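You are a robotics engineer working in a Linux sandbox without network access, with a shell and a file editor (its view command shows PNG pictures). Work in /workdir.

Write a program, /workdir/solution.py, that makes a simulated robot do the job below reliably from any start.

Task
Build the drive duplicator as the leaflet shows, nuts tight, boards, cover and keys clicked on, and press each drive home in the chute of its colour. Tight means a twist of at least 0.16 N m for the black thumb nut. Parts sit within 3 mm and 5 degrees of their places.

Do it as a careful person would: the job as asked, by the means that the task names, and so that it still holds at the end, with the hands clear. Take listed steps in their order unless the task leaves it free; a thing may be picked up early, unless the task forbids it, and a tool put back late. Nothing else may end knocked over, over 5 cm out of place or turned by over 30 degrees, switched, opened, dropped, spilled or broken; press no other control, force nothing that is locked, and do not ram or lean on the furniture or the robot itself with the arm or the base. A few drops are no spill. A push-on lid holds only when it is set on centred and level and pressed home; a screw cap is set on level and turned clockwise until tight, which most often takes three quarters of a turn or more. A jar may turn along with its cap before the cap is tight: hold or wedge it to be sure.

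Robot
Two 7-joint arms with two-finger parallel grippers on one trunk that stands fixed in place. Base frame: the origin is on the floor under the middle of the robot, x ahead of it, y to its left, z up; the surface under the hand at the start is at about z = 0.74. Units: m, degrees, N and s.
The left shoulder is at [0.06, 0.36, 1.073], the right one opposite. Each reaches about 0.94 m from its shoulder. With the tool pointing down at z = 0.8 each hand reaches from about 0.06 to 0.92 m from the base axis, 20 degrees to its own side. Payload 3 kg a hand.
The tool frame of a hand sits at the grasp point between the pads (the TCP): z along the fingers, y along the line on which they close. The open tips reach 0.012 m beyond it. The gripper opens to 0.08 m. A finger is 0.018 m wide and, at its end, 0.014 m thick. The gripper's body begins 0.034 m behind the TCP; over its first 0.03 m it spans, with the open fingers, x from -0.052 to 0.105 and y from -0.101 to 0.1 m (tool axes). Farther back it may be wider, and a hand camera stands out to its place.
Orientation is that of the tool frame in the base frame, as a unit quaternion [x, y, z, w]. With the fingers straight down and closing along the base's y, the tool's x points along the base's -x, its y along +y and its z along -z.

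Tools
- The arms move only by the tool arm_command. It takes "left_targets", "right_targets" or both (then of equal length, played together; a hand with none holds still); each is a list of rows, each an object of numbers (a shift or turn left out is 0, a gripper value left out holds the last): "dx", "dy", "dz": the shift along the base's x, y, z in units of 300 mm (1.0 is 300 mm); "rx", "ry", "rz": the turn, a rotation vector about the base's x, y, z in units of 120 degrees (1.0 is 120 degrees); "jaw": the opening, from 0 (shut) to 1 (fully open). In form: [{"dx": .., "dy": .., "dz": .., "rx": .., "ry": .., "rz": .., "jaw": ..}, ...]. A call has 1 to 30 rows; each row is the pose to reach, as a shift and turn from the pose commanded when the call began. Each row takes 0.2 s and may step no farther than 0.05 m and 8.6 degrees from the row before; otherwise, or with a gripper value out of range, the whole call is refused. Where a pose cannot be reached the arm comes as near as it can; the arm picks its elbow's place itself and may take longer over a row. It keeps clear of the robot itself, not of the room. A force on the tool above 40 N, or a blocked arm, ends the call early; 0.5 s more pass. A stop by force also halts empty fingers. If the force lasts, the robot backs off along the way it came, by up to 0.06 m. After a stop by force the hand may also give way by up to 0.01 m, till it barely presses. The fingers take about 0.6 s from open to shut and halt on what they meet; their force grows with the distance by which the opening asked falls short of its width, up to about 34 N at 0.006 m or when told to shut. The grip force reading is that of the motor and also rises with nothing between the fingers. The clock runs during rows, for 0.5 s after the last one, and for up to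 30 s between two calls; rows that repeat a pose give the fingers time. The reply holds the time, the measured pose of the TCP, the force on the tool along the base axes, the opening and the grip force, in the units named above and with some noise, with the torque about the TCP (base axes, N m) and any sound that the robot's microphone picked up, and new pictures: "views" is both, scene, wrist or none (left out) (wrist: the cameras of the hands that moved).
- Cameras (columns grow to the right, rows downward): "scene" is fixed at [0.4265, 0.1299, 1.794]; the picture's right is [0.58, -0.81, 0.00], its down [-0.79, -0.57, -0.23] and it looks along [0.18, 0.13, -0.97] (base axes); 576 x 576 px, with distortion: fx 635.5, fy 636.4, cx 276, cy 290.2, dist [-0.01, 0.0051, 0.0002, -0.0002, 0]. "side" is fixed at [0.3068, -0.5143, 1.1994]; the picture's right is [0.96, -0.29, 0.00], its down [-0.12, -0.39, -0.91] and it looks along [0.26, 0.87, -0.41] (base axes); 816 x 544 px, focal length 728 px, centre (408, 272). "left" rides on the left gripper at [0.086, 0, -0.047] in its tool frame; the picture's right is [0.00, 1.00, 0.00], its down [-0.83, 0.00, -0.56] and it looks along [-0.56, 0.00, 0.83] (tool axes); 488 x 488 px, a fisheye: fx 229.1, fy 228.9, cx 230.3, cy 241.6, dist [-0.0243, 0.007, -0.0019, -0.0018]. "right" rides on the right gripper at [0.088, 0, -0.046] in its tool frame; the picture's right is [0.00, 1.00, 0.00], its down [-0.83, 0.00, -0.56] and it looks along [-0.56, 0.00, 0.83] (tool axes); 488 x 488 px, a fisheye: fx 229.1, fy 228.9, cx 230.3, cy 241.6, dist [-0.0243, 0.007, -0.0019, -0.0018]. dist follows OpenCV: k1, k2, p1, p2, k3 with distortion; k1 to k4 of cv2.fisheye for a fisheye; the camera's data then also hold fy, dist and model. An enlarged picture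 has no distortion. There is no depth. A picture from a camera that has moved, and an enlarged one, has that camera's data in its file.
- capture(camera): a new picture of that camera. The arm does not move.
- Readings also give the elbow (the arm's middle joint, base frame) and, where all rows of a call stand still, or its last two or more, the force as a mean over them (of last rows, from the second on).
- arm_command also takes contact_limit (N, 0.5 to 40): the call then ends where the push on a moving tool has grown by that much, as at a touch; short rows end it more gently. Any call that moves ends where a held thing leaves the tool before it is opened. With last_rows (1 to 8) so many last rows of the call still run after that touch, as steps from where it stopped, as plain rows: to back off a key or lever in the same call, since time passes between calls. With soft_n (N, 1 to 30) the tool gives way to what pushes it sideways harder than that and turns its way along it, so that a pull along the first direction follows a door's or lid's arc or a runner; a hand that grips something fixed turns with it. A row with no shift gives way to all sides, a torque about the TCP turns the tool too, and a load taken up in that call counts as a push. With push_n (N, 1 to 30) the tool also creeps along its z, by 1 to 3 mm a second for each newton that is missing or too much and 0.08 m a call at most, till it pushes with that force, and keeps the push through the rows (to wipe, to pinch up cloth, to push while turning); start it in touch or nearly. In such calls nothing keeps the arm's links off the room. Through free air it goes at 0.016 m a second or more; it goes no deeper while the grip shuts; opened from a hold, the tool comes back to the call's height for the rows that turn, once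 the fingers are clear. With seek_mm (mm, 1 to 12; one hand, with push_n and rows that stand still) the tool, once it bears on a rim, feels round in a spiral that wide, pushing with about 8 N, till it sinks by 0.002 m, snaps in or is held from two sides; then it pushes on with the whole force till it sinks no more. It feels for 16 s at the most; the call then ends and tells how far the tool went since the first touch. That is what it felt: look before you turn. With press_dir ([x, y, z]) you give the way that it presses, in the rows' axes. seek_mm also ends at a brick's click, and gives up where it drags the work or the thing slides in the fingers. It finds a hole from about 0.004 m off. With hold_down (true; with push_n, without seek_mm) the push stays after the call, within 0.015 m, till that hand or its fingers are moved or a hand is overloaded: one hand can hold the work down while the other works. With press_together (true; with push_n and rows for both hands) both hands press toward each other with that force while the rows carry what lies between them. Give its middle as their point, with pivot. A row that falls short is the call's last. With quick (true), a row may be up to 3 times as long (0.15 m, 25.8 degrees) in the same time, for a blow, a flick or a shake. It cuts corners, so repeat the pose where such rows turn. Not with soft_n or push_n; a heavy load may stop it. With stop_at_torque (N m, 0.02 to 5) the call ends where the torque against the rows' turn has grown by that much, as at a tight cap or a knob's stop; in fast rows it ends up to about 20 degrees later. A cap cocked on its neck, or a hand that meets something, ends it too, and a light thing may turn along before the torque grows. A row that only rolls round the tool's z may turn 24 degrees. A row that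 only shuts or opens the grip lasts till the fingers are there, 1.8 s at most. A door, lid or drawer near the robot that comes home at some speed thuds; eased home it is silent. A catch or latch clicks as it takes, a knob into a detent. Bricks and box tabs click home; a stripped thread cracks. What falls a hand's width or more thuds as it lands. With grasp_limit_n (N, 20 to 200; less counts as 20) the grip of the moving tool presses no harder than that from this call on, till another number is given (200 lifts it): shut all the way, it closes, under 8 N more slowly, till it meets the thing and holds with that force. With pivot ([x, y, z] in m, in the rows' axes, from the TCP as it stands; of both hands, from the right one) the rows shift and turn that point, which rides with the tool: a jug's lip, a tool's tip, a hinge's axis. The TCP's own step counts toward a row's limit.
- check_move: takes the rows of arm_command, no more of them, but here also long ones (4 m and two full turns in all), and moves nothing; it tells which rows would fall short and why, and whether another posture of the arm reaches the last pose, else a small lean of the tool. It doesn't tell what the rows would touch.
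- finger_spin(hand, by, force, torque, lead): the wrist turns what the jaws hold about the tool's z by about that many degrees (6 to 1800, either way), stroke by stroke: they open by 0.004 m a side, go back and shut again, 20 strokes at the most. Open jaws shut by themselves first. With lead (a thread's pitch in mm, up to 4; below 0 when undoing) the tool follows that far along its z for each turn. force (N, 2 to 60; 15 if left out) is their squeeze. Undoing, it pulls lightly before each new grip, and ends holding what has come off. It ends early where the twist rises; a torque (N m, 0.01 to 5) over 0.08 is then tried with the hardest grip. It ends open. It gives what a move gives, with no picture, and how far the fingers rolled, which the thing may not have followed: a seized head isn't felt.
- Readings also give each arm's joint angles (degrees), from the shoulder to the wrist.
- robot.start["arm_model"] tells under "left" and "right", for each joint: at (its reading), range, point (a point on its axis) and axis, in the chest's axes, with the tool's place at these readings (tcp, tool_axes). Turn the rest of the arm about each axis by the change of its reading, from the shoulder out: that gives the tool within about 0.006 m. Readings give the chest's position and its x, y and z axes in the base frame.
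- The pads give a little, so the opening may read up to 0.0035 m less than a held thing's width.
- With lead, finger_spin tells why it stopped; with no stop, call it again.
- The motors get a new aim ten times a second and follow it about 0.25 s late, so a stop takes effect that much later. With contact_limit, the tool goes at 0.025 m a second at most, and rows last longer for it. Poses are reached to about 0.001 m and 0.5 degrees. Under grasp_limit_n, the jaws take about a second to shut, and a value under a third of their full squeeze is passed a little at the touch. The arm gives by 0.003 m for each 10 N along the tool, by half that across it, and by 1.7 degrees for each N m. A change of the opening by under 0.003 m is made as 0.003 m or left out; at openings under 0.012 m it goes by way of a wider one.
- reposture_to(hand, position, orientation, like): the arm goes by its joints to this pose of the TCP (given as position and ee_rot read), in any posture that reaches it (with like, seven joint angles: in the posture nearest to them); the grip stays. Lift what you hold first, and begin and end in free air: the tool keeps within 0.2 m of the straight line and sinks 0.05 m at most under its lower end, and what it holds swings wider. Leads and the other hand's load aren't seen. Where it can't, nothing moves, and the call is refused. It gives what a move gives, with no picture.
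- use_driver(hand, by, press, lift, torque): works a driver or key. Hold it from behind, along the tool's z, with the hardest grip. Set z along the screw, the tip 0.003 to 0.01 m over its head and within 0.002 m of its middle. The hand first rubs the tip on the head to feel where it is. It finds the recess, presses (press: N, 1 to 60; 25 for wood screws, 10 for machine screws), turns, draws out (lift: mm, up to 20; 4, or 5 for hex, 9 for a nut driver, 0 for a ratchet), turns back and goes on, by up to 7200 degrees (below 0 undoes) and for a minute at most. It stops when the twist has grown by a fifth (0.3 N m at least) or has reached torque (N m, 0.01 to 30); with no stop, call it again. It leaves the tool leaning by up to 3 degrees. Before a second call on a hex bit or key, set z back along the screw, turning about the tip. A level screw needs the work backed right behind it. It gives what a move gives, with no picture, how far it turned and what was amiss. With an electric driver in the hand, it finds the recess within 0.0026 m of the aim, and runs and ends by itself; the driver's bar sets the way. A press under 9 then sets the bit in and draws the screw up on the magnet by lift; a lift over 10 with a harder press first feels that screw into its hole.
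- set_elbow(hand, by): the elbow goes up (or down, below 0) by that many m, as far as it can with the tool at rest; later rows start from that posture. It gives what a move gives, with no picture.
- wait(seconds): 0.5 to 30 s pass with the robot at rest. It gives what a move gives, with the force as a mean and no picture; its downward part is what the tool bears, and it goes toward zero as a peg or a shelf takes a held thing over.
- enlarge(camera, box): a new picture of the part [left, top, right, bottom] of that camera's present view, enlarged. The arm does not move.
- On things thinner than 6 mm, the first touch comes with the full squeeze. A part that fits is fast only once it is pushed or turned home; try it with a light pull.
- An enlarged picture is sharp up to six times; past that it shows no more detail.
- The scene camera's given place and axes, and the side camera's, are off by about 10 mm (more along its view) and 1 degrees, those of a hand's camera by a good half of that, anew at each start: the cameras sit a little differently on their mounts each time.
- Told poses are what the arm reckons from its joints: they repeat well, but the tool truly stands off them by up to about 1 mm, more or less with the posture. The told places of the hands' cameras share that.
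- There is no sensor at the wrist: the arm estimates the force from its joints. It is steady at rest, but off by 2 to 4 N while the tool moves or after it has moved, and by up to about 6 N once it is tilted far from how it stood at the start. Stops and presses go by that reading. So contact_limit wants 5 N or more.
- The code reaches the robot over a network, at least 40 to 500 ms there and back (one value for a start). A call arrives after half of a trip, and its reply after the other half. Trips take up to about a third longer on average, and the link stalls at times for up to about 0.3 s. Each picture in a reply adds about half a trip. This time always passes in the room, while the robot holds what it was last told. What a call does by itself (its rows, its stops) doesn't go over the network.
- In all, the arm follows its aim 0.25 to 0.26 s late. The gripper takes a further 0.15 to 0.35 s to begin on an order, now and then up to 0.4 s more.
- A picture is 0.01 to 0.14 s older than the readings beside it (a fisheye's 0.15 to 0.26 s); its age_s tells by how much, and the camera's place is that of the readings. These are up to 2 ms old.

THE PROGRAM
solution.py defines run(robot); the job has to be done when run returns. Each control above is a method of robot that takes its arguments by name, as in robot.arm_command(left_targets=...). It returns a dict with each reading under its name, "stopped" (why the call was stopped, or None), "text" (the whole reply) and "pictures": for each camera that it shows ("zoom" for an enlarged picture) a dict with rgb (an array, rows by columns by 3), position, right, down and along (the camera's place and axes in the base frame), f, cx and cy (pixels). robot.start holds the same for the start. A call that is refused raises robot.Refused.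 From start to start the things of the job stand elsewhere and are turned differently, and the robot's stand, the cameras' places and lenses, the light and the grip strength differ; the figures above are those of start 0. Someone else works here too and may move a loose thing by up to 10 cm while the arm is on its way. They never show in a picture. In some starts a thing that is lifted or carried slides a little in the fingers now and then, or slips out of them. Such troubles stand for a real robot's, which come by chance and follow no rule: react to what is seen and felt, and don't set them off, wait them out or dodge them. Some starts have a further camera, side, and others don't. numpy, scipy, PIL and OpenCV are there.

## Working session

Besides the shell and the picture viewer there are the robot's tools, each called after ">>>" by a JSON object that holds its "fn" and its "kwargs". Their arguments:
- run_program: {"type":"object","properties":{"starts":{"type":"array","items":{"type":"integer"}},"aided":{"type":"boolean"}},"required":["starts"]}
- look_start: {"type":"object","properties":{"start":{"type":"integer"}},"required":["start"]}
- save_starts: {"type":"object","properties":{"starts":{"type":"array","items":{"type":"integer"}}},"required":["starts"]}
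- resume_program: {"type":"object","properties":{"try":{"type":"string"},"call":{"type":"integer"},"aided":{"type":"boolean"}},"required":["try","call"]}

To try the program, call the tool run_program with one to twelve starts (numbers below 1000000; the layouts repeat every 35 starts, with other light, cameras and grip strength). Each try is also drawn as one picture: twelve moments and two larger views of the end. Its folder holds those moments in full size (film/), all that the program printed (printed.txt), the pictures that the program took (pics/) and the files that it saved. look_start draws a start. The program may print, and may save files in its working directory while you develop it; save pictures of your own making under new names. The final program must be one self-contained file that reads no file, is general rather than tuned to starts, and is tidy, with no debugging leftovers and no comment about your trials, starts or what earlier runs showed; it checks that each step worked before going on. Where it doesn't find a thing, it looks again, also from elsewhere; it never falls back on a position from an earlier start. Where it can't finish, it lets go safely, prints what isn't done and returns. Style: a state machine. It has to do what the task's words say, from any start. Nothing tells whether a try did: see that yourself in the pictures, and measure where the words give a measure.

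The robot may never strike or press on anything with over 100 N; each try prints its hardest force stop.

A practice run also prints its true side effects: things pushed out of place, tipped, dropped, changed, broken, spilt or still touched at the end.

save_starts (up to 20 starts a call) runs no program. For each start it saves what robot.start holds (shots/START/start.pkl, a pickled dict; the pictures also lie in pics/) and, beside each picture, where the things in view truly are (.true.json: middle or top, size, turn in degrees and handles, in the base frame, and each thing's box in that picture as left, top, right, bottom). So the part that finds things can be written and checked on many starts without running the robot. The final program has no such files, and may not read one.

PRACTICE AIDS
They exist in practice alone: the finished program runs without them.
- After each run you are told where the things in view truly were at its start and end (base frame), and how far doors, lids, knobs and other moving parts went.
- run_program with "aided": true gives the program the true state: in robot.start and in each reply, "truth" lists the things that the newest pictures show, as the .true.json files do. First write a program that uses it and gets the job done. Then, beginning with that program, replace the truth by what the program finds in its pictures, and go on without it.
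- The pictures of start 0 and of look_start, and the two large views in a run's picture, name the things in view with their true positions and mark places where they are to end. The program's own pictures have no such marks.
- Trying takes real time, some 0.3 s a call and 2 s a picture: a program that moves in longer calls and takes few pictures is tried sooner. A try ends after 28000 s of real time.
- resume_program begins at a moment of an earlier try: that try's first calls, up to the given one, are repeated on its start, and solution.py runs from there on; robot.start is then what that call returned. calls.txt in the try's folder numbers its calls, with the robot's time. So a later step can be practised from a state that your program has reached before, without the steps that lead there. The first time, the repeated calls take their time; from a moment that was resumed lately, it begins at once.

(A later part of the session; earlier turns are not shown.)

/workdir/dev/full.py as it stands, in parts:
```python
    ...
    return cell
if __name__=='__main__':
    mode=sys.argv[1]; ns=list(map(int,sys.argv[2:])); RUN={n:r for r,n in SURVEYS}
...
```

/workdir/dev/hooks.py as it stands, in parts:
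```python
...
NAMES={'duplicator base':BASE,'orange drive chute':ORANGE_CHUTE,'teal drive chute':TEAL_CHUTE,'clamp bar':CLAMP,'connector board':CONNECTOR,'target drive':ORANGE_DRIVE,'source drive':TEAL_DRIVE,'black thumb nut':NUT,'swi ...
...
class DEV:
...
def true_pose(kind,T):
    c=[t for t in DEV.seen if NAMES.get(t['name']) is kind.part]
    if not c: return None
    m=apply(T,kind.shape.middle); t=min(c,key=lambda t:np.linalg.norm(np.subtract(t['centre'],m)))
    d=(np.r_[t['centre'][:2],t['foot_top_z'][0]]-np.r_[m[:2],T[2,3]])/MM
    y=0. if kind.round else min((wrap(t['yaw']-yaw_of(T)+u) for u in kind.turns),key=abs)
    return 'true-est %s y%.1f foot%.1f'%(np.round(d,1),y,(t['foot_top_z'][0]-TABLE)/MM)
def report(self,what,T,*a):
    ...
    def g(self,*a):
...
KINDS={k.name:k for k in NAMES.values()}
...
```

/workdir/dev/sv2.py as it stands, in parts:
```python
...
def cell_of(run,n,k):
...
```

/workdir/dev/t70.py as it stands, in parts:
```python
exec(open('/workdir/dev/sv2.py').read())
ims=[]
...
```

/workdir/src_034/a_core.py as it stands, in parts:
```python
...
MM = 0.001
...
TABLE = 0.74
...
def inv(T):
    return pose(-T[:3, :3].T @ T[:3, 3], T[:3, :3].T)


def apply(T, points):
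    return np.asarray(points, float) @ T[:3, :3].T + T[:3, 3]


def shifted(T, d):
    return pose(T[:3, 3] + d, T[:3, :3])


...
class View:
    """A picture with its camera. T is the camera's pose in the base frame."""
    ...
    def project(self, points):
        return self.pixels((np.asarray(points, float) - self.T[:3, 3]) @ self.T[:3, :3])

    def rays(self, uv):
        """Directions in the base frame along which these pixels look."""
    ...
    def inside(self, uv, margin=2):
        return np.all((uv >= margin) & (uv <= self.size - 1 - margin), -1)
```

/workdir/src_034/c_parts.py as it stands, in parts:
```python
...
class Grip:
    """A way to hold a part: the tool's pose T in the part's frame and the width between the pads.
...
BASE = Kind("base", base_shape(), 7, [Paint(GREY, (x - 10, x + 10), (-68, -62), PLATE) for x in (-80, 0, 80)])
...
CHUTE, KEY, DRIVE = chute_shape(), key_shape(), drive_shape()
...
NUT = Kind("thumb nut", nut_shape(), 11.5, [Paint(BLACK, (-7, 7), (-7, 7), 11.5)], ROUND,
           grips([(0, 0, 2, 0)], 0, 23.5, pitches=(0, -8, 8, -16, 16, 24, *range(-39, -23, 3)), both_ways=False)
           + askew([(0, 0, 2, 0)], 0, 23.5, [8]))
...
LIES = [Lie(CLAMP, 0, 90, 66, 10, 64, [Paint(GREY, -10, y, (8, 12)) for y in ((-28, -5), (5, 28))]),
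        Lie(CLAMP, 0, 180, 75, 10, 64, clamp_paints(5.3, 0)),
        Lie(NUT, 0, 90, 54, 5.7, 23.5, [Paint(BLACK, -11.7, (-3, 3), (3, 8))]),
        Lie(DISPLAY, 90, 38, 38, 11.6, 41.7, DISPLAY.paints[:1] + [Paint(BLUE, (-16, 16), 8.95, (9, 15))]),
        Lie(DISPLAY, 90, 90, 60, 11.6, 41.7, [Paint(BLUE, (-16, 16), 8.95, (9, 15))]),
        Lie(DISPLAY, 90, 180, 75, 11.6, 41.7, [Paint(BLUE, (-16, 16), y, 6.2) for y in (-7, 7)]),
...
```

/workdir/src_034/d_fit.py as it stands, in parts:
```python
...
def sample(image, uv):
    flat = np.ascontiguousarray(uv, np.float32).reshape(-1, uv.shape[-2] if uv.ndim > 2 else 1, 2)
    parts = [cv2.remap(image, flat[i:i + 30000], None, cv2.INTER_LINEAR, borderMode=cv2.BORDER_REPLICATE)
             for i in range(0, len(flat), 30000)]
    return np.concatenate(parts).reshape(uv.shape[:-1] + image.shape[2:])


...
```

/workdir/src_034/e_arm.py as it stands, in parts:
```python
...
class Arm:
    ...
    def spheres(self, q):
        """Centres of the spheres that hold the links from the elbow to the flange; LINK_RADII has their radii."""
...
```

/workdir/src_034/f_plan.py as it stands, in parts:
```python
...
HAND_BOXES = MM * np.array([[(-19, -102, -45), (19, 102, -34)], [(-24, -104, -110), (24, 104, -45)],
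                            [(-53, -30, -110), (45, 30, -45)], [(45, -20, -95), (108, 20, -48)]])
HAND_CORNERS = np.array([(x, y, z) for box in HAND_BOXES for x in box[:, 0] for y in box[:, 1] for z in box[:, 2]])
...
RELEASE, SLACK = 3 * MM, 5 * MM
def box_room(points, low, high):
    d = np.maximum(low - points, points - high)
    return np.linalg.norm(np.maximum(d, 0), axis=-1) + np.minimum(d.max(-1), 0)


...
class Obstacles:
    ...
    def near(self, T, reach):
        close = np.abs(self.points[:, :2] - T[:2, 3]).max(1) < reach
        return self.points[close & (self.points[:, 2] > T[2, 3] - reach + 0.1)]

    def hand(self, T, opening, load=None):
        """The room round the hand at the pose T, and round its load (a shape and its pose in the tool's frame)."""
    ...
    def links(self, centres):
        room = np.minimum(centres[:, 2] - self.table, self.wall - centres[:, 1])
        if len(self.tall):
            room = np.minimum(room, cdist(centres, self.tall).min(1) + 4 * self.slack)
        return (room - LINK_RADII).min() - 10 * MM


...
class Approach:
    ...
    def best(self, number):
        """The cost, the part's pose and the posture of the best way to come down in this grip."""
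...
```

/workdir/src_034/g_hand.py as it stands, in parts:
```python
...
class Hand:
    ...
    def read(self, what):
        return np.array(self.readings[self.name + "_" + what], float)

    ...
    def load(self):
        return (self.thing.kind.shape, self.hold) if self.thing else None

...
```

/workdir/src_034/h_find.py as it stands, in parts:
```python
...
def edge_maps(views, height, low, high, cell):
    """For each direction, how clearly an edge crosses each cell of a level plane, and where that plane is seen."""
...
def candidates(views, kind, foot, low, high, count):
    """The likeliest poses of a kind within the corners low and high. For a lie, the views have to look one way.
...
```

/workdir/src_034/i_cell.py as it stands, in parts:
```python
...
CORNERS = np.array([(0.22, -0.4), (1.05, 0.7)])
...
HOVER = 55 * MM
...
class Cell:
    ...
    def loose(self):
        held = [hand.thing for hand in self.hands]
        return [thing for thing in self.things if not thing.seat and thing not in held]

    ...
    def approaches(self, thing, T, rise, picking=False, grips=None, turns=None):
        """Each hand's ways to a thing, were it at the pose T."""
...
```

```bash
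cd /workdir; cat > dev/t72.py <<'E'
exec(open('/workdir/dev/sv2.py').read())
for n in (23,6,13,22,4):
    D=f'/workdir/runs/036_start{n}/'; S=[pickle.load(open(f,'rb')) for f in sorted(glob.glob(D+'snap*.pkl'))]
    print(n,len(S),[l[:80] for l in open(D+'log.txt') if 'skip' in l])
    for a,b in zip(S[1:],S[2:]):
        name,at=b['what']; c=[t for t in b['truth'] or [] if NAMES.get(t['name']) is KINDS[name]]
        if c:
            t=min(c,key=lambda t:np.linalg.norm(np.subtract(t['centre'],at)[:2]))
            print('   %-16s h%.0f moved %.0f tilt %.0f z %.0f'%(name,(at[2]-TABLE)*1e3,np.linalg.norm(np.subtract(t['centre'],at)[:2])*1e3,t['tilt'],(t['centre'][2]-TABLE)*1e3),end=';')
    print()
E
grep -n "KINDS\|NAMES=" dev/*.py | head -5; sed -i '1a KINDS={k.name:k for k in NAMES.values()}' dev/t72.py; python3 dev/t72.py | sed 's/  */ /g'
```

```text
dev/ds.py:4:NAMES={'duplicator base':BASE,'orange drive chute':ORANGE_CHUTE,'teal drive chute':TEAL_CHUTE,'clamp bar':CLAMP,'connector board':CONNECTOR,'target drive':ORANGE_DRIVE,'source drive':TEAL_DRIVE,'black thumb nut':NUT,'switch board':SWITCH,'display module':DISPLAY,'switch cover':COVER,'white key cap':WHITE_KEY,'red key cap':RED_KEY,'yellow key cap':YELLOW_KEY}
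dev/er.py:7:        kind=KINDS[name.split('/')[0]]
dev/feas.py:4:NAMES={'duplicator base':BASE,'orange drive chute':ORANGE_CHUTE,'teal drive chute':TEAL_CHUTE,'clamp bar':CLAMP,'connector board':CONNECTOR,'target drive':ORANGE_DRIVE,'source drive':TEAL_DRIVE,'black thumb nut':NUT,'switch board':SWITCH,'display module':DISPLAY,'switch cover':COVER,'white key cap':WHITE_KEY,'red key cap':RED_KEY,'yellow key cap':YELLOW_KEY}
dev/feas2.py:4:NAMES={'duplicator base':BASE,'orange drive chute':ORANGE_CHUTE,'teal drive chute':TEAL_CHUTE,'clamp bar':CLAMP,'connector board':CONNECTOR,'target drive':ORANGE_DRIVE,'source drive':TEAL_DRIVE,'black thumb nut':NUT,'switch board':SWITCH,'display module':DISPLAY,'switch cover':COVER,'white key cap':WHITE_KEY,'red key cap':RED_KEY,'yellow key cap':YELLOW_KEY}
dev/hooks.py:3:NAMES={'duplicator base':BASE,'orange drive chute':ORANGE_CHUTE,'teal drive chute':TEAL_CHUTE,'clamp bar':CLAMP,'connector board':CONNECTOR,'target drive':ORANGE_DRIVE,'source drive':TEAL_DRIVE,'black thumb nut':NUT,'switch board':SWITCH,'display module':DISPLAY,'switch cover':COVER,'white key cap':WHITE_KEY,'red key cap':RED_KEY,'yellow key cap':YELLOW_KEY}
23 15 ['!! skip the fingers met something on their way down to the yellow key\n', '!! skip the teal drive did not come up\n']
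 display h75 moved 57 tilt 90 z 9; switch board h90 moved 21 tilt 135 z 9; thumb nut h56 moved 2 tilt 0 z 6; clamp bar h79 moved 58 tilt 87 z 15; clamp bar h65 moved 49 tilt 90 z 10; orange chute h58 moved 3 tilt 12 z 37; red key h93 moved 106 tilt 180 z 6; white key h93 moved 81 tilt 90 z 7; connector board h80 moved 3 tilt 16 z 14;
6 16 ['!! skip the fingers met something on their way down to the yellow key\n', '!! skip the fingers met something on their way down to the thumb nut\n']
 cover h89 moved 4 tilt 0 z 8; clamp bar h93 moved 38 tilt 90 z 10; connector board h73 moved 4 tilt 0 z 7; connector board h72 moved 29 tilt 164 z 10; thumb nut h78 moved 4 tilt 180 z 6; display h82 moved 5 tilt 90 z 21; red key h74 moved 30 tilt 90 z 7; clamp bar h92 moved 70 tilt 180 z 13; switch board h87 moved 3 tilt 0 z 11; orange chute h69 moved 14 tilt 0 z 26; white key h91 moved 32 tilt 180 z 6; teal chute h90 moved 64 tilt 90 z 17; teal drive h65 moved 69 tilt 90 z 13; orange drive h87 moved 137 tilt 90 z 51;
13 14 ['!! skip the fingers met something on their way down to the switch board\n', '!! skip the fingers met something on their way down to the thumb nut\n', '!! skip the fingers met something on their way down to the orange chute\n', '!! skip the fingers met something on their way down to the orange drive\n']
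 teal chute h74 moved 5 tilt 0 z 26; cover h58 moved 9 tilt 8 z 16; white key h84 moved 51 tilt 90 z 7;
22 15 ['!! skip the fingers met something on their way down to the clamp bar\n', '!! skip the orange chute is not where it was\n', '!! skip the teal chute did not come up\n']
 connector board h88 moved 7 tilt 0 z 7;
4 17 ['!! skip the connector board did not come up\n']
 display h66 moved 57 tilt 180 z 8; red key h90 moved 234 tilt 90 z 7;
```

View /workdir/runs/036_start13/film.png

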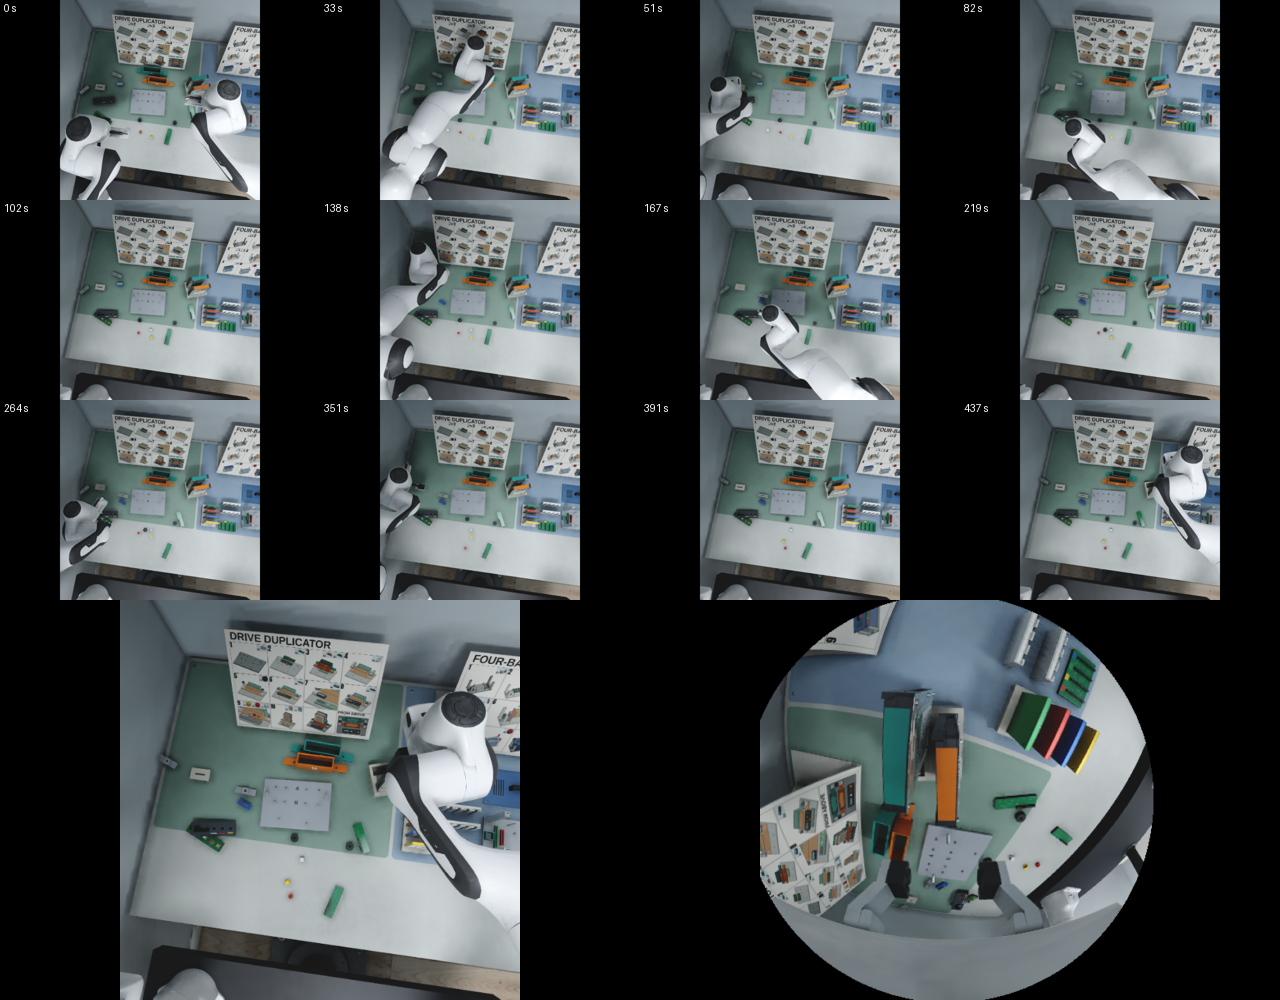

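```bash
cd /workdir; grep -B7 "met something" runs/036_start13/log.txt | grep -v "skip" | cut -c1-200 | sed 's/true-est/te/g; s/  */ /g' | head -40; grep "snap" runs/036_start13/log.txt | cut -c1-150
```

```text
 #230 253.0 l repo [ 373.8 393.1 1014.4] F [-0.6 0.4 1.1] w61.9 g0 
 #231 255.4 l repo [497. 405.8 808.6] F [-1.2 0.3 1.2] w61.9 g0 
 #232 256.9 l arm_ [496.7 406. 808.5] F [-1.2 0.3 1.1] w42.0 g0 
 sight 0.64 0.53 
 level 
 #234 258.1 l arm_ [496.8 405.1 808.6] F [-1.4 0.6 0.4] w42.0 g0 
 #235 260.7 l arm_ {'contact_limit': 7.0} [496.9 405. 779. ] F [-0.1 1. 1.6] w42.0 g0 STOP: stopped in row 9 (left hand): the force on the tool changed by as much as was asked; the c
!! TROUBLE in pick : the fingers met something on their way down to the switch board
--
 #240 268.3 l repo [510. 189.4 823.5] F [0. 1.4 0.9] w38.8 g0 
 #241 269.9 l repo [524.3 -26.9 808.9] F [-1.1 1.4 0.1] w38.8 g0 
 #242 271.4 l arm_ [524.3 -26.9 809. ] F [-1. 1.4 0.1] w33.9 g0 
 sight 0.81 0.77 
 level 
 #244 272.7 l arm_ [527.1 -25.3 809. ] F [-1. 0.7 1.1] w33.9 g0 
 #245 276.0 l arm_ {'contact_limit': 7.0} [527.3 -25.6 767.2] F [-0.8 0.6 0.6] w33.9 g0 STOP: stopped in row 13 (left hand): the force on the tool changed by as much as was asked; the 
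!! TROUBLE in pick : the fingers met something on their way down to the thumb nut
--
== orange chute -> spot left cost 0.59 w 35.00 at [ 0. 0. 48.] z [ 0. 0. -1.] askew 0 call 249 pic 11 t 236
 #250 284.5 l repo [761.7 107.8 843.6] F [-1. 0.6 0.8] w39.9 g0 
 #251 286.0 l arm_ [761.5 107.7 843.4] F [-1. 0.7 0.9] w45.1 g0 
 sight 0.99 0.00 
 level 
 #254 287.6 l arm_ [762.2 107.7 843.7] F [-1. 1. -0.5] w45.1 g0 
 #255 290.6 l arm_ {'contact_limit': 7.0} [762.9 107.5 804.8] F [ 0.7 -0.3 1.2] w45.1 g0 STOP: stopped in row 12 (left hand): the force on the tool changed by as much as was asked; the 
!! TROUBLE in pick : the fingers met something on their way down to the orange chute
--
 #368 426.2 r repo [ 565.4 -247.4 1018.4] F [-0.7 -1.2 2.4] w46.2 g0 
 #369 428.2 r repo [ 723.3 -131.6 938.3] F [ 0.1 -2.3 2.2] w46.2 g0 
 #370 429.5 r arm_ [ 722.8 -131.6 937.8] F [-0.2 -1.6 1.9] w36.0 g0 
 sight 0.88 0.72 
 level 
 #372 430.7 r arm_ [ 722.3 -133. 937.8] F [ 0.3 -1. 1.7] w36.0 g0 
 #373 432.4 r arm_ {'contact_limit': 7.0} [ 723.1 -132.6 929.5] F [ 0.7 -1.2 3.1] w36.0 g0 STOP: stopped in row 5 (right hand): the force on the tool changed by as much as was asked; the 
!! TROUBLE in pick : the fingers met something on their way down to the orange drive
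!! snap 0 None []
!! snap 1 None []
!! snap 2 ('teal chute', array([0.80821212, 0.09271699, 0.81391402])) []
!! snap 3 ('cover', array([0.53117865, 0.38374253, 0.79804382])) [('switch cover', [523, 380, 756], 8)]
!! snap 4 ('white key', array([0.4526183 , 0.15724022, 0.82440222])) [('switch cover', [523, 380, 756], 8), ('white key cap', [469, 109, 747], 90)]
!! snap 5 ('display', array([0.6326483 , 0.29236624, 0.79637353])) []
!! snap 6 ('clamp bar', array([0.70622422, 0.28092496, 0.82884799])) []
!! snap 7 ('thumb nut', array([0.4625094 , 0.14187385, 0.80534515])) []
!! snap 8 ('connector board', array([ 0.36335316, -0.0021867 ,  0.79609549])) []
!! snap 9 ('connector board', array([ 0.55340942, -0.05547754,  0.82708271])) []
!! snap 10 ('red key', array([0.41177725, 0.12219908, 0.82939762])) []
!! snap 11 ('clamp bar', array([0.66632274, 0.51512885, 0.83232735])) []
!! snap 12 ('yellow key', array([0.42795548, 0.11942558, 0.80928342])) []
!! snap 13 ('teal drive', array([ 0.76105675, -0.14333176,  0.83269791])) []
```

```bash
cd /workdir; cat > dev/t73.py <<'E'
exec(open('/workdir/dev/sv2.py').read())
S=pickle.load(open('/workdir/runs/036_start13/snap00.pkl','rb'))
vs=[View({**p,'rgb':cv2.imdecode(p['rgb'],1)}) for p in S['pics']]; w=View({**S['whole'],'rgb':cv2.imdecode(S['whole']['rgb'],1)})
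print([v.size for v in vs][:2])
uv=np.stack(np.meshgrid(np.linspace(145,395,1250),np.linspace(35,205,850)),-1); P=w.T[:3,3]+w.rays(uv)
out=np.zeros((850,1250,3),np.uint8)
for v in vs:
    q=v.project(P); m=v.inside(q,0); out[m]=sample(v.rgb,q)[m]
cv2.imwrite('/workdir/v/a.png',out[...,::-1])
E
python3 dev/t73.py
```

```text
[array([576, 576]), array([576, 576])]
```

View /workdir/v/a.png

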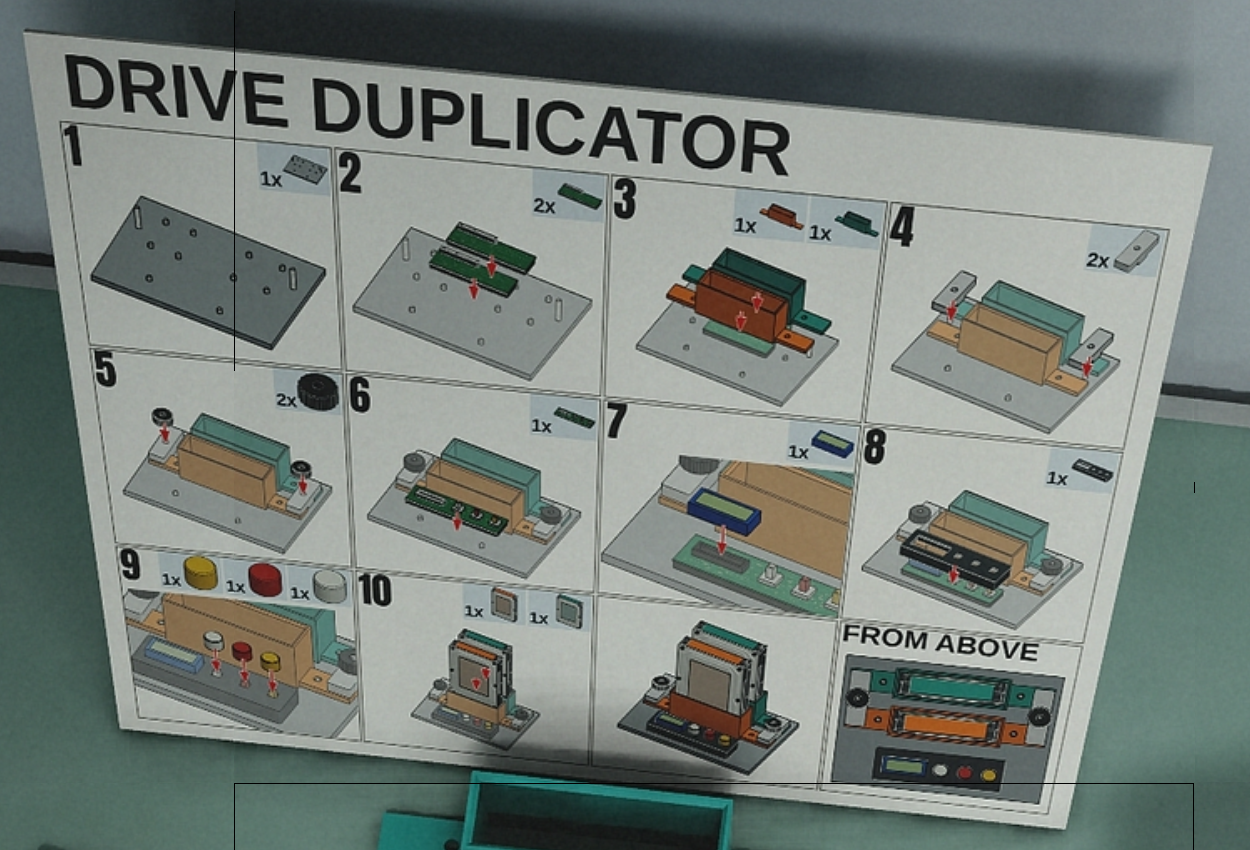

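```bash
cd /workdir; cat > dev/t74.py <<'E'
exec(open('/workdir/dev/sv2.py').read())
KINDS={k.name:k for k in NAMES.values()}
def views_of(S): return [View({**p,'rgb':cv2.imdecode(p['rgb'],1)}) for p in S['pics']]
def snaps(n): return [pickle.load(open(f,'rb')) for f in sorted(glob.glob(f'/workdir/runs/036_start{n}/snap*.pkl'))]
CELL=1.5*MM
def emap(S): return edge_maps(views_of(S),TABLE+8*MM,*CORNERS,CELL)[0]
def fresh(before,after): return np.max([now-cv2.dilate(then,np.ones((3,3),np.uint8)) for then,now in zip(before,after)],0)
if __name__=='__main__':
    ims=[]
    for n,k in ((23,1),(23,12),(13,12),(22,12),(4,12),(6,15)):
        S=snaps(n); t0=time.time(); a=emap(S[0]); b=emap(S[k]); f=np.clip(fresh(a,b),0,1); print(time.time()-t0,a.shape)
        im=np.dstack([b.max(0)*90]*3); im[...,2]=np.maximum(im[...,2],f*255); im[...,1]=np.maximum(im[...,1],f*200)
        ims.append(cv2.resize(np.uint8(im[::-1,::-1]),None,fx=0.85,fy=0.85,interpolation=cv2.INTER_AREA))
    cv2.imwrite('/workdir/v/a.png',np.vstack([np.hstack(ims[i:i+2]) for i in (0,2,4)]))
E
python3 dev/t74.py
```

```text
0.2832510471343994 (12, 554, 734)
0.2411785125732422 (12, 554, 734)
0.25774407386779785 (12, 554, 734)
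0.2908198833465576 (12, 554, 734)
0.2870359420776367 (12, 554, 734)
0.30286145210266113 (12, 554, 734)
```

View /workdir/v/a.png

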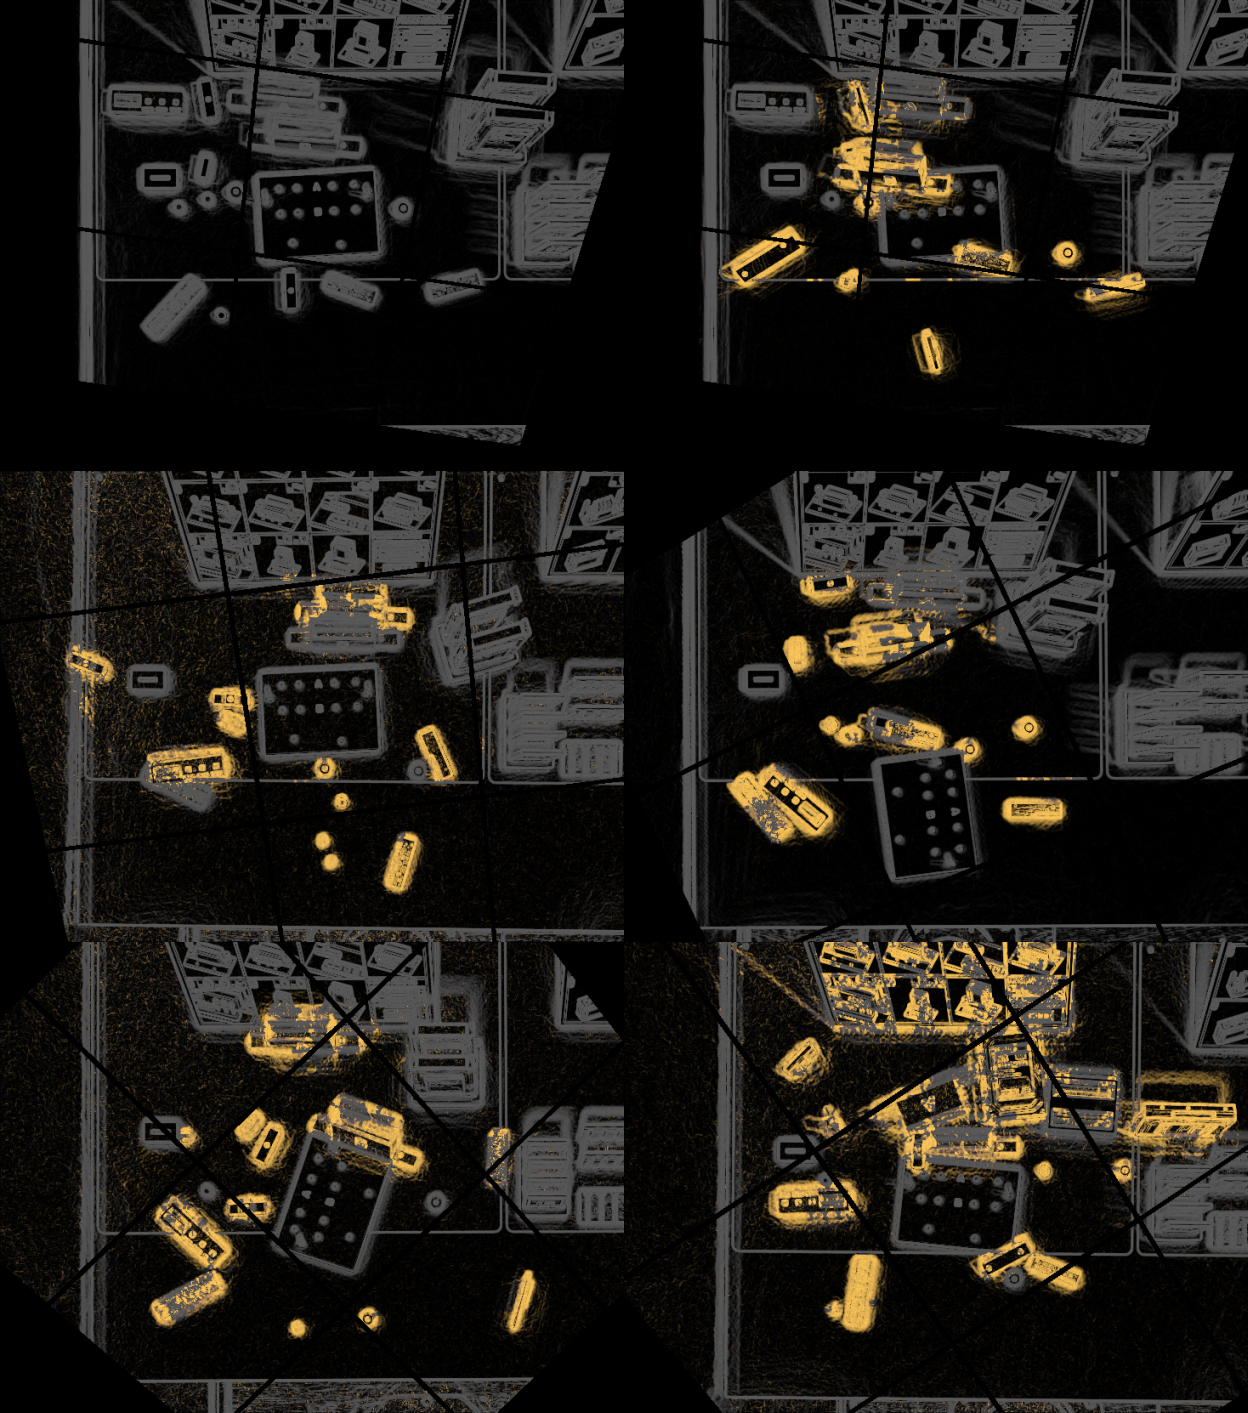

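```bash
cd /workdir; grep -n "def cell_of" -A12 dev/sv2.py; ls runs/035_start52/cell*.pkl | wc -l; cat > dev/t75.py <<'E'
exec(open('/workdir/dev/sv2.py').read())
for k in (8,9,10,11):
    cell=cell_of(35,52,k); nut=[t for t in cell.loose() if t.kind.part is NUT]
    print(k,[(t.kind in LIES,(t.T[:3,3]*1e3).round(1)) for t in nut],[(t.T[:2,3]*1e3).round(1) for t in cell.things if t.kind.shape is DRIVE])
    if not nut or nut[0].kind in LIES: continue
    th=nut[0]; cell.things=[t for t in cell.things if t.kind.shape is not DRIVE]
    for slack in (0,SLACK):
        cell.slack=slack; p=cell.approaches(th,th.T,HOVER,True)[1]
        print('  ',slack,[(round(math.degrees(math.asin(-g.T[2,0]))),round(float(p.costs[i].min()),1),round(float(p.best(i)[0]),1)) for i,g in enumerate(p.grips) if p.costs[i].min()<np.inf])
E
python3 dev/t75.py
```

```text
27:def cell_of(run,n,k):
28-    D=f'/workdir/runs/{run:03d}_start{n}/'; C=pickle.load(open(D+'cell%02d.pkl'%k,'rb')); C1=pickle.load(open(D+'cell01.pkl','rb'))
29-    cell=Cell(Fake(n%35)); K={k.name:k for k in NAMES.values()}; th=[]
30-    for name,T,seat,relays,perched in C['things']:
31-        kind=K[name.split('/')[0]]
32-        if '/' in name: kind=[l for l in LIES if l.part is kind][int(name[-1])]
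33-        t=Thing(kind,T); t.seat,t.relays,t.perched=None if seat is None else SEATS[seat],relays,perched; th.append(t)
34-    cell.base,*cell.things=th; cell.clutter,cell.wall,cell.surveyed,cell.mishaps=C1['clutter'],C['wall'],True,C['mishaps']
35-    return cell,[SEATS[i] for i in C['seats']]
24Traceback (most recent call last):
  File "/workdir/dev/t75.py", line 3, in <module>
    cell=cell_of(35,52,k); nut=[t for t in cell.loose() if t.kind.part is NUT]
                                           ^^^^^^^^^^
AttributeError: 'tuple' object has no attribute 'loose'
```

```bash
cd /workdir; sed -i 's/cell=cell_of(35,52,k);/cell,seats=cell_of(35,52,k);/' dev/t75.py; python3 dev/t75.py; cat src/e_arm.py | sed -n '1,78p'
```

```text
8 [(False, array([ 918.4, -148.1,  740. ]))] [array([781.6, -77.3]), array([829.7, -56.3])]
   0 [(-39, 0.5, inf), (-36, 0.7, inf), (-33, 1.4, inf), (-36, 0.8, inf), (-36, 0.6, inf)]
   0.005 [(-39, 0.5, inf), (-36, 0.7, inf), (-33, 1.4, inf), (-36, 0.8, inf), (-36, 0.6, inf)]
9 [(False, array([ 918.6, -148.5,  740. ]))] [array([781.5, -77. ]), array([829.7, -56.2])]
   0 [(-39, 0.5, inf), (-36, 0.7, inf), (-33, 1.5, inf), (-36, 0.8, inf), (-36, 0.6, inf)]
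   0.005 [(-39, 0.5, inf), (-36, 0.7, inf), (-33, 1.5, inf), (-36, 0.8, inf), (-36, 0.6, inf)]
10 [(True, array([804.4, -78.5, 740.1]))] [array([781.5, -77. ]), array([829.7, -56.2])]
11 [(False, array([ 918.5, -148.7,  740.1]))] [array([781.3, -76.1]), array([832.6, -55.6])]
   0 [(-39, 0.5, inf), (-36, 0.7, inf), (-33, 1.4, inf), (-36, 0.7, inf), (-36, 0.6, inf)]
   0.005 [(-39, 0.5, inf), (-36, 0.7, inf), (-33, 1.4, inf), (-36, 0.7, inf), (-36, 0.6, inf)]
# ---------------------------------------------------------------- the arm's joints and links

class Arm:
    """One arm's kinematics. Its methods take and give many postures (rows of seven angles in degrees) at once."""

    def __init__(self, hand, start):
        model = start["arm_model"][hand]
        chest = pose(start["chest position"], np.array(start["chest axes"]).T)
        self.side = 1 if hand == "left" else -1
        self.zero = np.array(model["at"], float)
        self.low, self.high = np.array(model["range"], float).T
        self.axis = unit(np.array(model["axis"]) @ chest[:3, :3].T)
        self.point = apply(chest, model["point"])
        u, _, vt = np.linalg.svd(np.array(model["tool_axes"]).T)
        self.tool = chest @ pose(model["tcp"], u @ vt)
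        self.shoulder = self.point[0]

    def chain(self, q):
        """The joints' places, their axes and the tool's pose."""
        turn = np.radians(np.atleast_2d(q) - self.zero)
        R, p = np.tile(np.eye(3), (len(turn), 1, 1)), np.zeros((len(turn), 3))
        places, axes = [], []
        for axis, point, angle in zip(self.axis, self.point, turn.T[:, :, None, None]):
            places.append(R @ point + p)
            axes.append(R @ axis)
            K = np.cross(np.eye(3), axis)
            R = R @ (np.eye(3) + np.sin(angle) * K + (1 - np.cos(angle)) * (K @ K))
            p = places[-1] - R @ point
        T = np.tile(np.eye(4), (len(turn), 1, 1))
        T[:, :3, :3], T[:, :3, 3] = R, p
        return np.stack(places, 1), np.stack(axes, 1), T @ self.tool

    def solve(self, poses, seed=None):
        """Postures with the elbow up that reach these poses, and by how many degrees they stay off the joints' ends."""
        poses = np.asarray(poses).reshape(-1, 4, 4)
        if seed is None:
            out = poses[:, :3, 3] - 0.21 * poses[:, :3, 2] - self.shoulder
            bearing = np.degrees(np.arctan2(out[:, 1], out[:, 0]))
            across = poses[:, :3, 1] - poses[:, :3, 2] * (poses[:, 2, 1] / (poses[:, 2, 2] - 1))[:, None]
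            yaw = np.degrees(np.arctan2(-across[:, 0], across[:, 1]))
            q = np.tile([0.0, 10, 0, 110, 0, 60, 0], (len(poses), 1))
            q[:, 0], q[:, 6] = -self.side * bearing, wrap(self.side * (yaw - bearing) + 45) - 45
        else:
            q = np.array(np.broadcast_to(seed, (len(poses), 7)), float)
        for _ in range(20):
            places, axes, T = self.chain(q)
            turn = Rotation.from_matrix(poses[:, :3, :3] @ T[:, :3, :3].transpose(0, 2, 1)).as_rotvec()
            miss = np.hstack([poses[:, :3, 3] - T[:, :3, 3], 0.3 * turn])
            if np.abs(miss).max() < 0.02 * MM:
                break
            J = np.concatenate([np.cross(axes, T[:, None, :3, 3] - places), 0.3 * axes], 2)
            inverse = J @ np.linalg.inv(J.transpose(0, 2, 1) @ J + 5e-5 * np.eye(6))
            step = (inverse @ miss[:, :, None])[:, :, 0]
            idle = unit(np.eye(7)[2] - (inverse @ J[:, 2, :, None])[:, :, 0])
            slope = np.sum(idle * SPRINGS * (np.radians(q) + step), 1) / (np.sum(idle ** 2 * SPRINGS, 1) + 0.2)
            step -= idle * slope[:, None]
            q += np.degrees(step / np.maximum(1, 2.5 * np.abs(step).max(1, keepdims=True)))
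            q[:, 3] = np.maximum(q[:, 3], STRETCHED)
        ends = np.minimum(q - self.low, self.high - q)
        ends[:, 3] = np.minimum(ends[:, 3], q[:, 3] - STRETCHED)
        return q, np.where(np.abs(miss).max(1) < 0.5 * MM, ends.min(1), -1.0)

    def spheres(self, q):
        """Centres of the spheres that hold the links from the elbow to the flange; LINK_RADII has their radii."""
        places, axes, T = self.chain(q)
        elbow, wrist, pin = places[:, 3], places[:, 5], axes[:, 3]
        along, bulge = -self.side * axes[:, 4], -self.side * axes[:, 5]
        z = T[:, :3, 2]
        flange = T[:, :3, 3] - 0.207 * z
        return np.stack([elbow + 0.05 * pin, elbow - 0.05 * pin, wrist - 0.3 * along, wrist - 0.22 * along,
                         wrist - 0.17 * along + 0.05 * bulge, wrist - 0.11 * along + 0.085 * bulge,
                         wrist - 0.06 * along + 0.09 * bulge, wrist + 0.075 * bulge, wrist,
                         flange - 0.035 * z, flange + 0.02 * z, flange + 0.07 * z], 1), T


STRETCHED = 28.0
SPRINGS = np.array([0, 0, 1, 0, 0.15, 0, 0])
LINK_RADII = np.array([60, 60, 65, 65, 50, 40, 42, 60, 60, 52, 52, 52]) * MM
```

```bash
cd /workdir; cat > dev/t76.py <<'E'
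exec(open('/workdir/dev/sv2.py').read())
def rooms(cell,th,gs,slack):
    cell.slack=slack; p=cell.approaches(th,th.T,HOVER,True,grips=gs,turns=range(0,360,5))[1]; out=[]
    for i,g in enumerate(gs):
        for j in np.flatnonzero(p.costs[i]<np.inf):
            c,T=p.hand.arm.spheres(p.postures[i,j]); ob=p.obstacles
            pts=apply(inv(T[0]),ob.near(T[0],0.17)); b=[box_room(pts,*box).min()*1e3 for box in HAND_BOXES]
            out.append((round(min(ob.hand(T[0],g.opening),ob.links(c[0]))*1e3,1),g.tag,j*5,round(float(p.costs[i,j]),1),'links %.0f'%(ob.links(c[0])*1e3),np.round(b),'table %.0f'%((apply(T[0],HAND_CORNERS)[:,2].min()-TABLE)*1e3)))
    return sorted(out,key=lambda o:-o[0])
gs=[]
for pitch in range(-48,-26,3):
    for roll in (0,8,-8,16,-16):
        g=Grip(0,0,2,0,pitch,23.5,0,roll); g.tag=(pitch,roll); gs.append(g)
for run,n,k in ((35,52,8),(35,62,8)):
    cell,seats=cell_of(run,n,k); th=max([t for t in cell.loose() if t.kind.part is NUT],key=lambda t:t.T[0,3]); print(n,th.T[:3,3])
    cell.things=[t for t in cell.things if t.kind.shape is not DRIVE]
    R=rooms(cell,th,gs,SLACK)
    for o in R[:6]+[o for o in R if o[1][1]==0][:6]: print('  ',o)
E
python3 dev/t76.py
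```

```text
52 [ 0.918 -0.148  0.74 ]
   (np.float64(8.9), (-30, 16), np.int64(150), 1.9, 'links 11', array([20., 24.,  5., 40.]), 'table 17')
   (np.float64(8.4), (-30, 16), np.int64(175), 1.2, 'links 10', array([21., 27., 12., 57.]), 'table 17')
   (np.float64(8.3), (-30, 16), np.int64(180), 1.7, 'links 14', array([12., 19., 16., 60.]), 'table 17')
   (np.float64(8.2), (-33, 16), np.int64(185), 1.1, 'links 9', array([ 5., 13., 18., 66.]), 'table 16')
   (np.float64(7.8), (-30, 16), np.int64(155), 1.3, 'links 8', array([22., 25.,  6., 41.]), 'table 17')
   (np.float64(6.9), (-33, 8), np.int64(195), 1.8, 'links 10', array([ 2.,  8., 22., 71.]), 'table 24')
   (np.float64(5.0), (-33, 0), np.int64(205), 2.2, 'links 8', array([-0.,  7., 28., 59.]), 'table 25')
   (np.float64(4.7), (-33, 0), np.int64(185), 1.8, 'links 5', array([ 3., 10.,  3., 70.]), 'table 25')
   (np.float64(4.7), (-33, 0), np.int64(200), 1.6, 'links 5', array([ 3., 10., 22., 62.]), 'table 25')
   (np.float64(3.3), (-33, 0), np.int64(190), 1.5, 'links 3', array([ 3., 10.,  9., 69.]), 'table 25')
   (np.float64(3.1), (-33, 0), np.int64(195), 1.4, 'links 3', array([ 3., 10., 15., 66.]), 'table 25')
   (np.float64(-1.1), (-36, 0), np.int64(175), 1.6, 'links 2', array([ 2.,  7., -6., 70.]), 'table 22')
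62 [ 0.893 -0.075  0.74 ]
   (np.float64(8.7), (-30, 8), np.int64(200), 2.6, 'links 50', array([19., 22.,  4., 14.]), 'table 26')
   (np.float64(8.6), (-33, 16), np.int64(195), 2.2, 'links 44', array([24., 27.,  6., 28.]), 'table 16')
   (np.float64(8.6), (-30, 8), np.int64(195), 1.6, 'links 47', array([21., 22.,  4., 19.]), 'table 26')
   (np.float64(8.5), (-30, 16), np.int64(195), 2.4, 'links 52', array([27., 31., 10., 26.]), 'table 17')
   (np.float64(8.3), (-33, 16), np.int64(180), 0.4, 'links 32', array([25., 27.,  3., 42.]), 'table 16')
   (np.float64(8.3), (-33, 16), np.int64(190), 0.9, 'links 39', array([25., 27.,  5., 33.]), 'table 16')
   (np.float64(6.4), (-33, 0), np.int64(210), 1.6, 'links 39', array([ 6., 11.,  2.,  1.]), 'table 25')
   (np.float64(5.7), (-30, 0), np.int64(205), 2.1, 'links 47', array([12., 13.,  1.,  3.]), 'table 29')
   (np.float64(5.1), (-36, 0), np.int64(210), 2.3, 'links 30', array([4., 8., 0., 5.]), 'table 22')
   (np.float64(3.9), (-30, 0), np.int64(200), 1.9, 'links 47', array([16., 14., -1.,  6.]), 'table 29')
   (np.float64(3.8), (-30, 0), np.int64(190), 2.6, 'links 50', array([13., 18., -1., 17.]), 'table 29')
   (np.float64(3.8), (-30, 0), np.int64(195), 2.0, 'links 48', array([16., 16., -1., 11.]), 'table 29')
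```

```bash
cd /workdir; cat > dev/t77.py <<'E'
exec(open('/workdir/dev/t74.py').read().split("if __name__")[0])
def whole(S): return [View({**S['whole'],'rgb':cv2.imdecode(S['whole']['rgb'],1)})]
def blobs(a,b,thr=0.4,k=7):
    f=cv2.blur(np.clip(fresh(a,b),0,1),(k,k)); out=[]
    for c in cv2.findContours(np.uint8(f>thr),cv2.RETR_EXTERNAL,cv2.CHAIN_APPROX_SIMPLE)[0]:
        (v,u),size,ang=cv2.minAreaRect(c); out.append((CORNERS[0]+CELL*np.array([u,v]),cv2.contourArea(c)*2.25,np.array(size)*1.5))
    return out,f
for name,get in (('whole',whole),('tiles',views_of)):
  print(name)
  for n in (23,6,13,22,4):
    S=snaps(n); vs=get(S[0]); B=S[0]['base']; c=candidates(vs,BASE,TABLE,B[:2,3]-.05,B[:2,3]+.05,1); off=B[:3,3]-c[0][:3,3]
    def em(s):
        vs=get(s)
        for v in vs: v.T=shifted(v.T,off)
        return edge_maps(vs,TABLE+8*MM,*CORNERS,CELL)[0]
    M=[em(s) for s in S]; print(n,'off',(off*1e3).round(),'noise %.2f'%blobs(M[0],M[1])[1].max(),end=' | ')
    for k in range(2,len(S)):
        nm,at=S[k]['what']; bl,f=blobs(M[k-1],M[k]); bl=sorted(bl,key=lambda b:-b[1])
        t=[t for t in S[k]['truth'] or [] if NAMES.get(t['name']) is KINDS[nm]]
        e='' if not t or not bl else ' e%.0f'%(1e3*min(np.linalg.norm(bl[0][0]-x['centre'][:2]) for x in t))
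        print(nm[:8]+':'+'/'.join('%.0f'%b[1] for b in bl[:4])+e,end='; ')
    print()
E
python3 dev/t77.py
```

```text
whole
23 off [-2. -7. -0.] noise 0.13 | display:2730 e5; switch b:8748/14/10 e5; thumb nu:1610 e6; clamp ba:3198/68/62/0 e12; clamp ba:2792/119 e6; orange c:13890/406/44/37 e12; red key:860 e3; white ke:756 e5; connecto:3760/20 e1; thumb nu:1541; connecto:3421; teal chu:15389/3124/204/56; orange d:8126/1105/775/646; 
6 off [ 6.  6. -0.] noise 0.51 | cover:5101/2709/235/6 e31; clamp ba:4468/3 e4; connecto:4677 e4; connecto:4625 e2; thumb nu:1080/0 e6; display:1928/3/0 e5; red key:840/1 e5; clamp ba:2260/132/53/53 e9; switch b:7211/10/3/0 e2; orange c:8669/179/172/65 e9; white ke:598/2 e2; teal chu:5559/3545/731/314 e46; teal dri:31005/5566/3393/2657 e65; orange d:13841/480/434/429 e8; 
13 off [ 4. 12.  0.] noise 0.48 | teal chu:4246/1722/324/56 e53; cover:7567/88/0 e12; white ke:574/483/3/0 e74; display:2377/60/32/25; clamp ba:3153/15/3/2; thumb nu:1280/22/8/7; connecto:4396/4/0/0; connecto:4313/17/4/0; red key:1258/684/4/0; clamp ba:3716/298/15/3; yellow k:702/2/0; teal dri:8198/43/16/15; 
22 off [1. 4. 0.] noise 0.24 | connecto:4552/338 e2; thumb nu:1511; connecto:2692/438/76; display:2807; clamp ba:3139; cover:8602; switch b:10638/3100/2186/1176; red key:864; yellow k:552; white ke:871; thumb nu:1390/111/0; teal dri:19124/897/183/134; orange d:36502/11156/4550/4439; 
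4 off [20. -7.  1.] noise 0.45 | display:2703/2/1/0 e3; red key:719/25/0 e2; clamp ba:2953/4; connecto:2783/1; switch b:3355/1383/1102/33; cover:9713/1; clamp ba:4066; teal chu:8710/1037/87/82; white ke:1058; thumb nu:1124/3/1/0; orange c:10061/48/39/17; thumb nu:1012; yellow k:839/8; orange d:31896/430/415/380; teal dri:15093/558/487/186; 
tiles
23 off [-2. -7. -0.] noise 0.07 | display:2386 e7; switch b:4448/780/0 e9; thumb nu:464/411 e9; clamp ba:2864/1 e9; clamp ba:2300/80/16/4 e3; orange c:5548/3211/1116/268 e40; red key:627 e7; white ke:639 e6; connecto:1640/763/196/51 e28; thumb nu:1508; connecto:1511/994; teal chu:13781/2621/594/166; orange d:6069/4167/83/16; 
6 off [ 6.  6. -0.] noise 0.25 | cover:4732/735/476/313 e26; clamp ba:3905 e2; connecto:2261/1681 e21; connecto:4425/0 e2; thumb nu:1042 e3; display:1660 e13; red key:830 e7; clamp ba:1431/578/106/74 e13; switch b:7005 e3; orange c:8294/61/30/10 e11; white ke:807 e3; teal chu:3538/3222/489/466 e37; teal dri:14205/6113/3944/3439 e23; orange d:13142/911/850/498 e7; 
13 off [ 4. 12.  0.] noise 0.27 | teal chu:4128/1780/34/0 e53; cover:7173/58/15 e12; white ke:641/222/107 e1; display:2051; clamp ba:2214/413; thumb nu:1133; connecto:4312; connecto:4302; red key:1239/686; clamp ba:3552/260/16; yellow k:682; teal dri:5447/522/266/217; 
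22 off [1. 4. 0.] noise 0.14 | connecto:4575/58 e2; thumb nu:1536; connecto:2922/460/99/8; display:2393; clamp ba:2469/72; cover:7984; switch b:10083/3154/1593/584; red key:812; yellow k:547; white ke:845; thumb nu:1271/96/0/0; teal dri:14785/588/433/238; orange d:29721/4191/3491/3375; 
4 off [17. -7.  1.] noise 0.25 | display:2142 e9; red key:726 e2; clamp ba:1332/645; connecto:2730; switch b:3160/1205/696/87; cover:9358; clamp ba:3819; teal chu:3552/1602/721/644; white ke:775; thumb nu:858; orange c:9270/46/16; thumb nu:1083; yellow k:794; orange d:29549/1141/300/115; teal dri:9033/2412/1231/685; 
```

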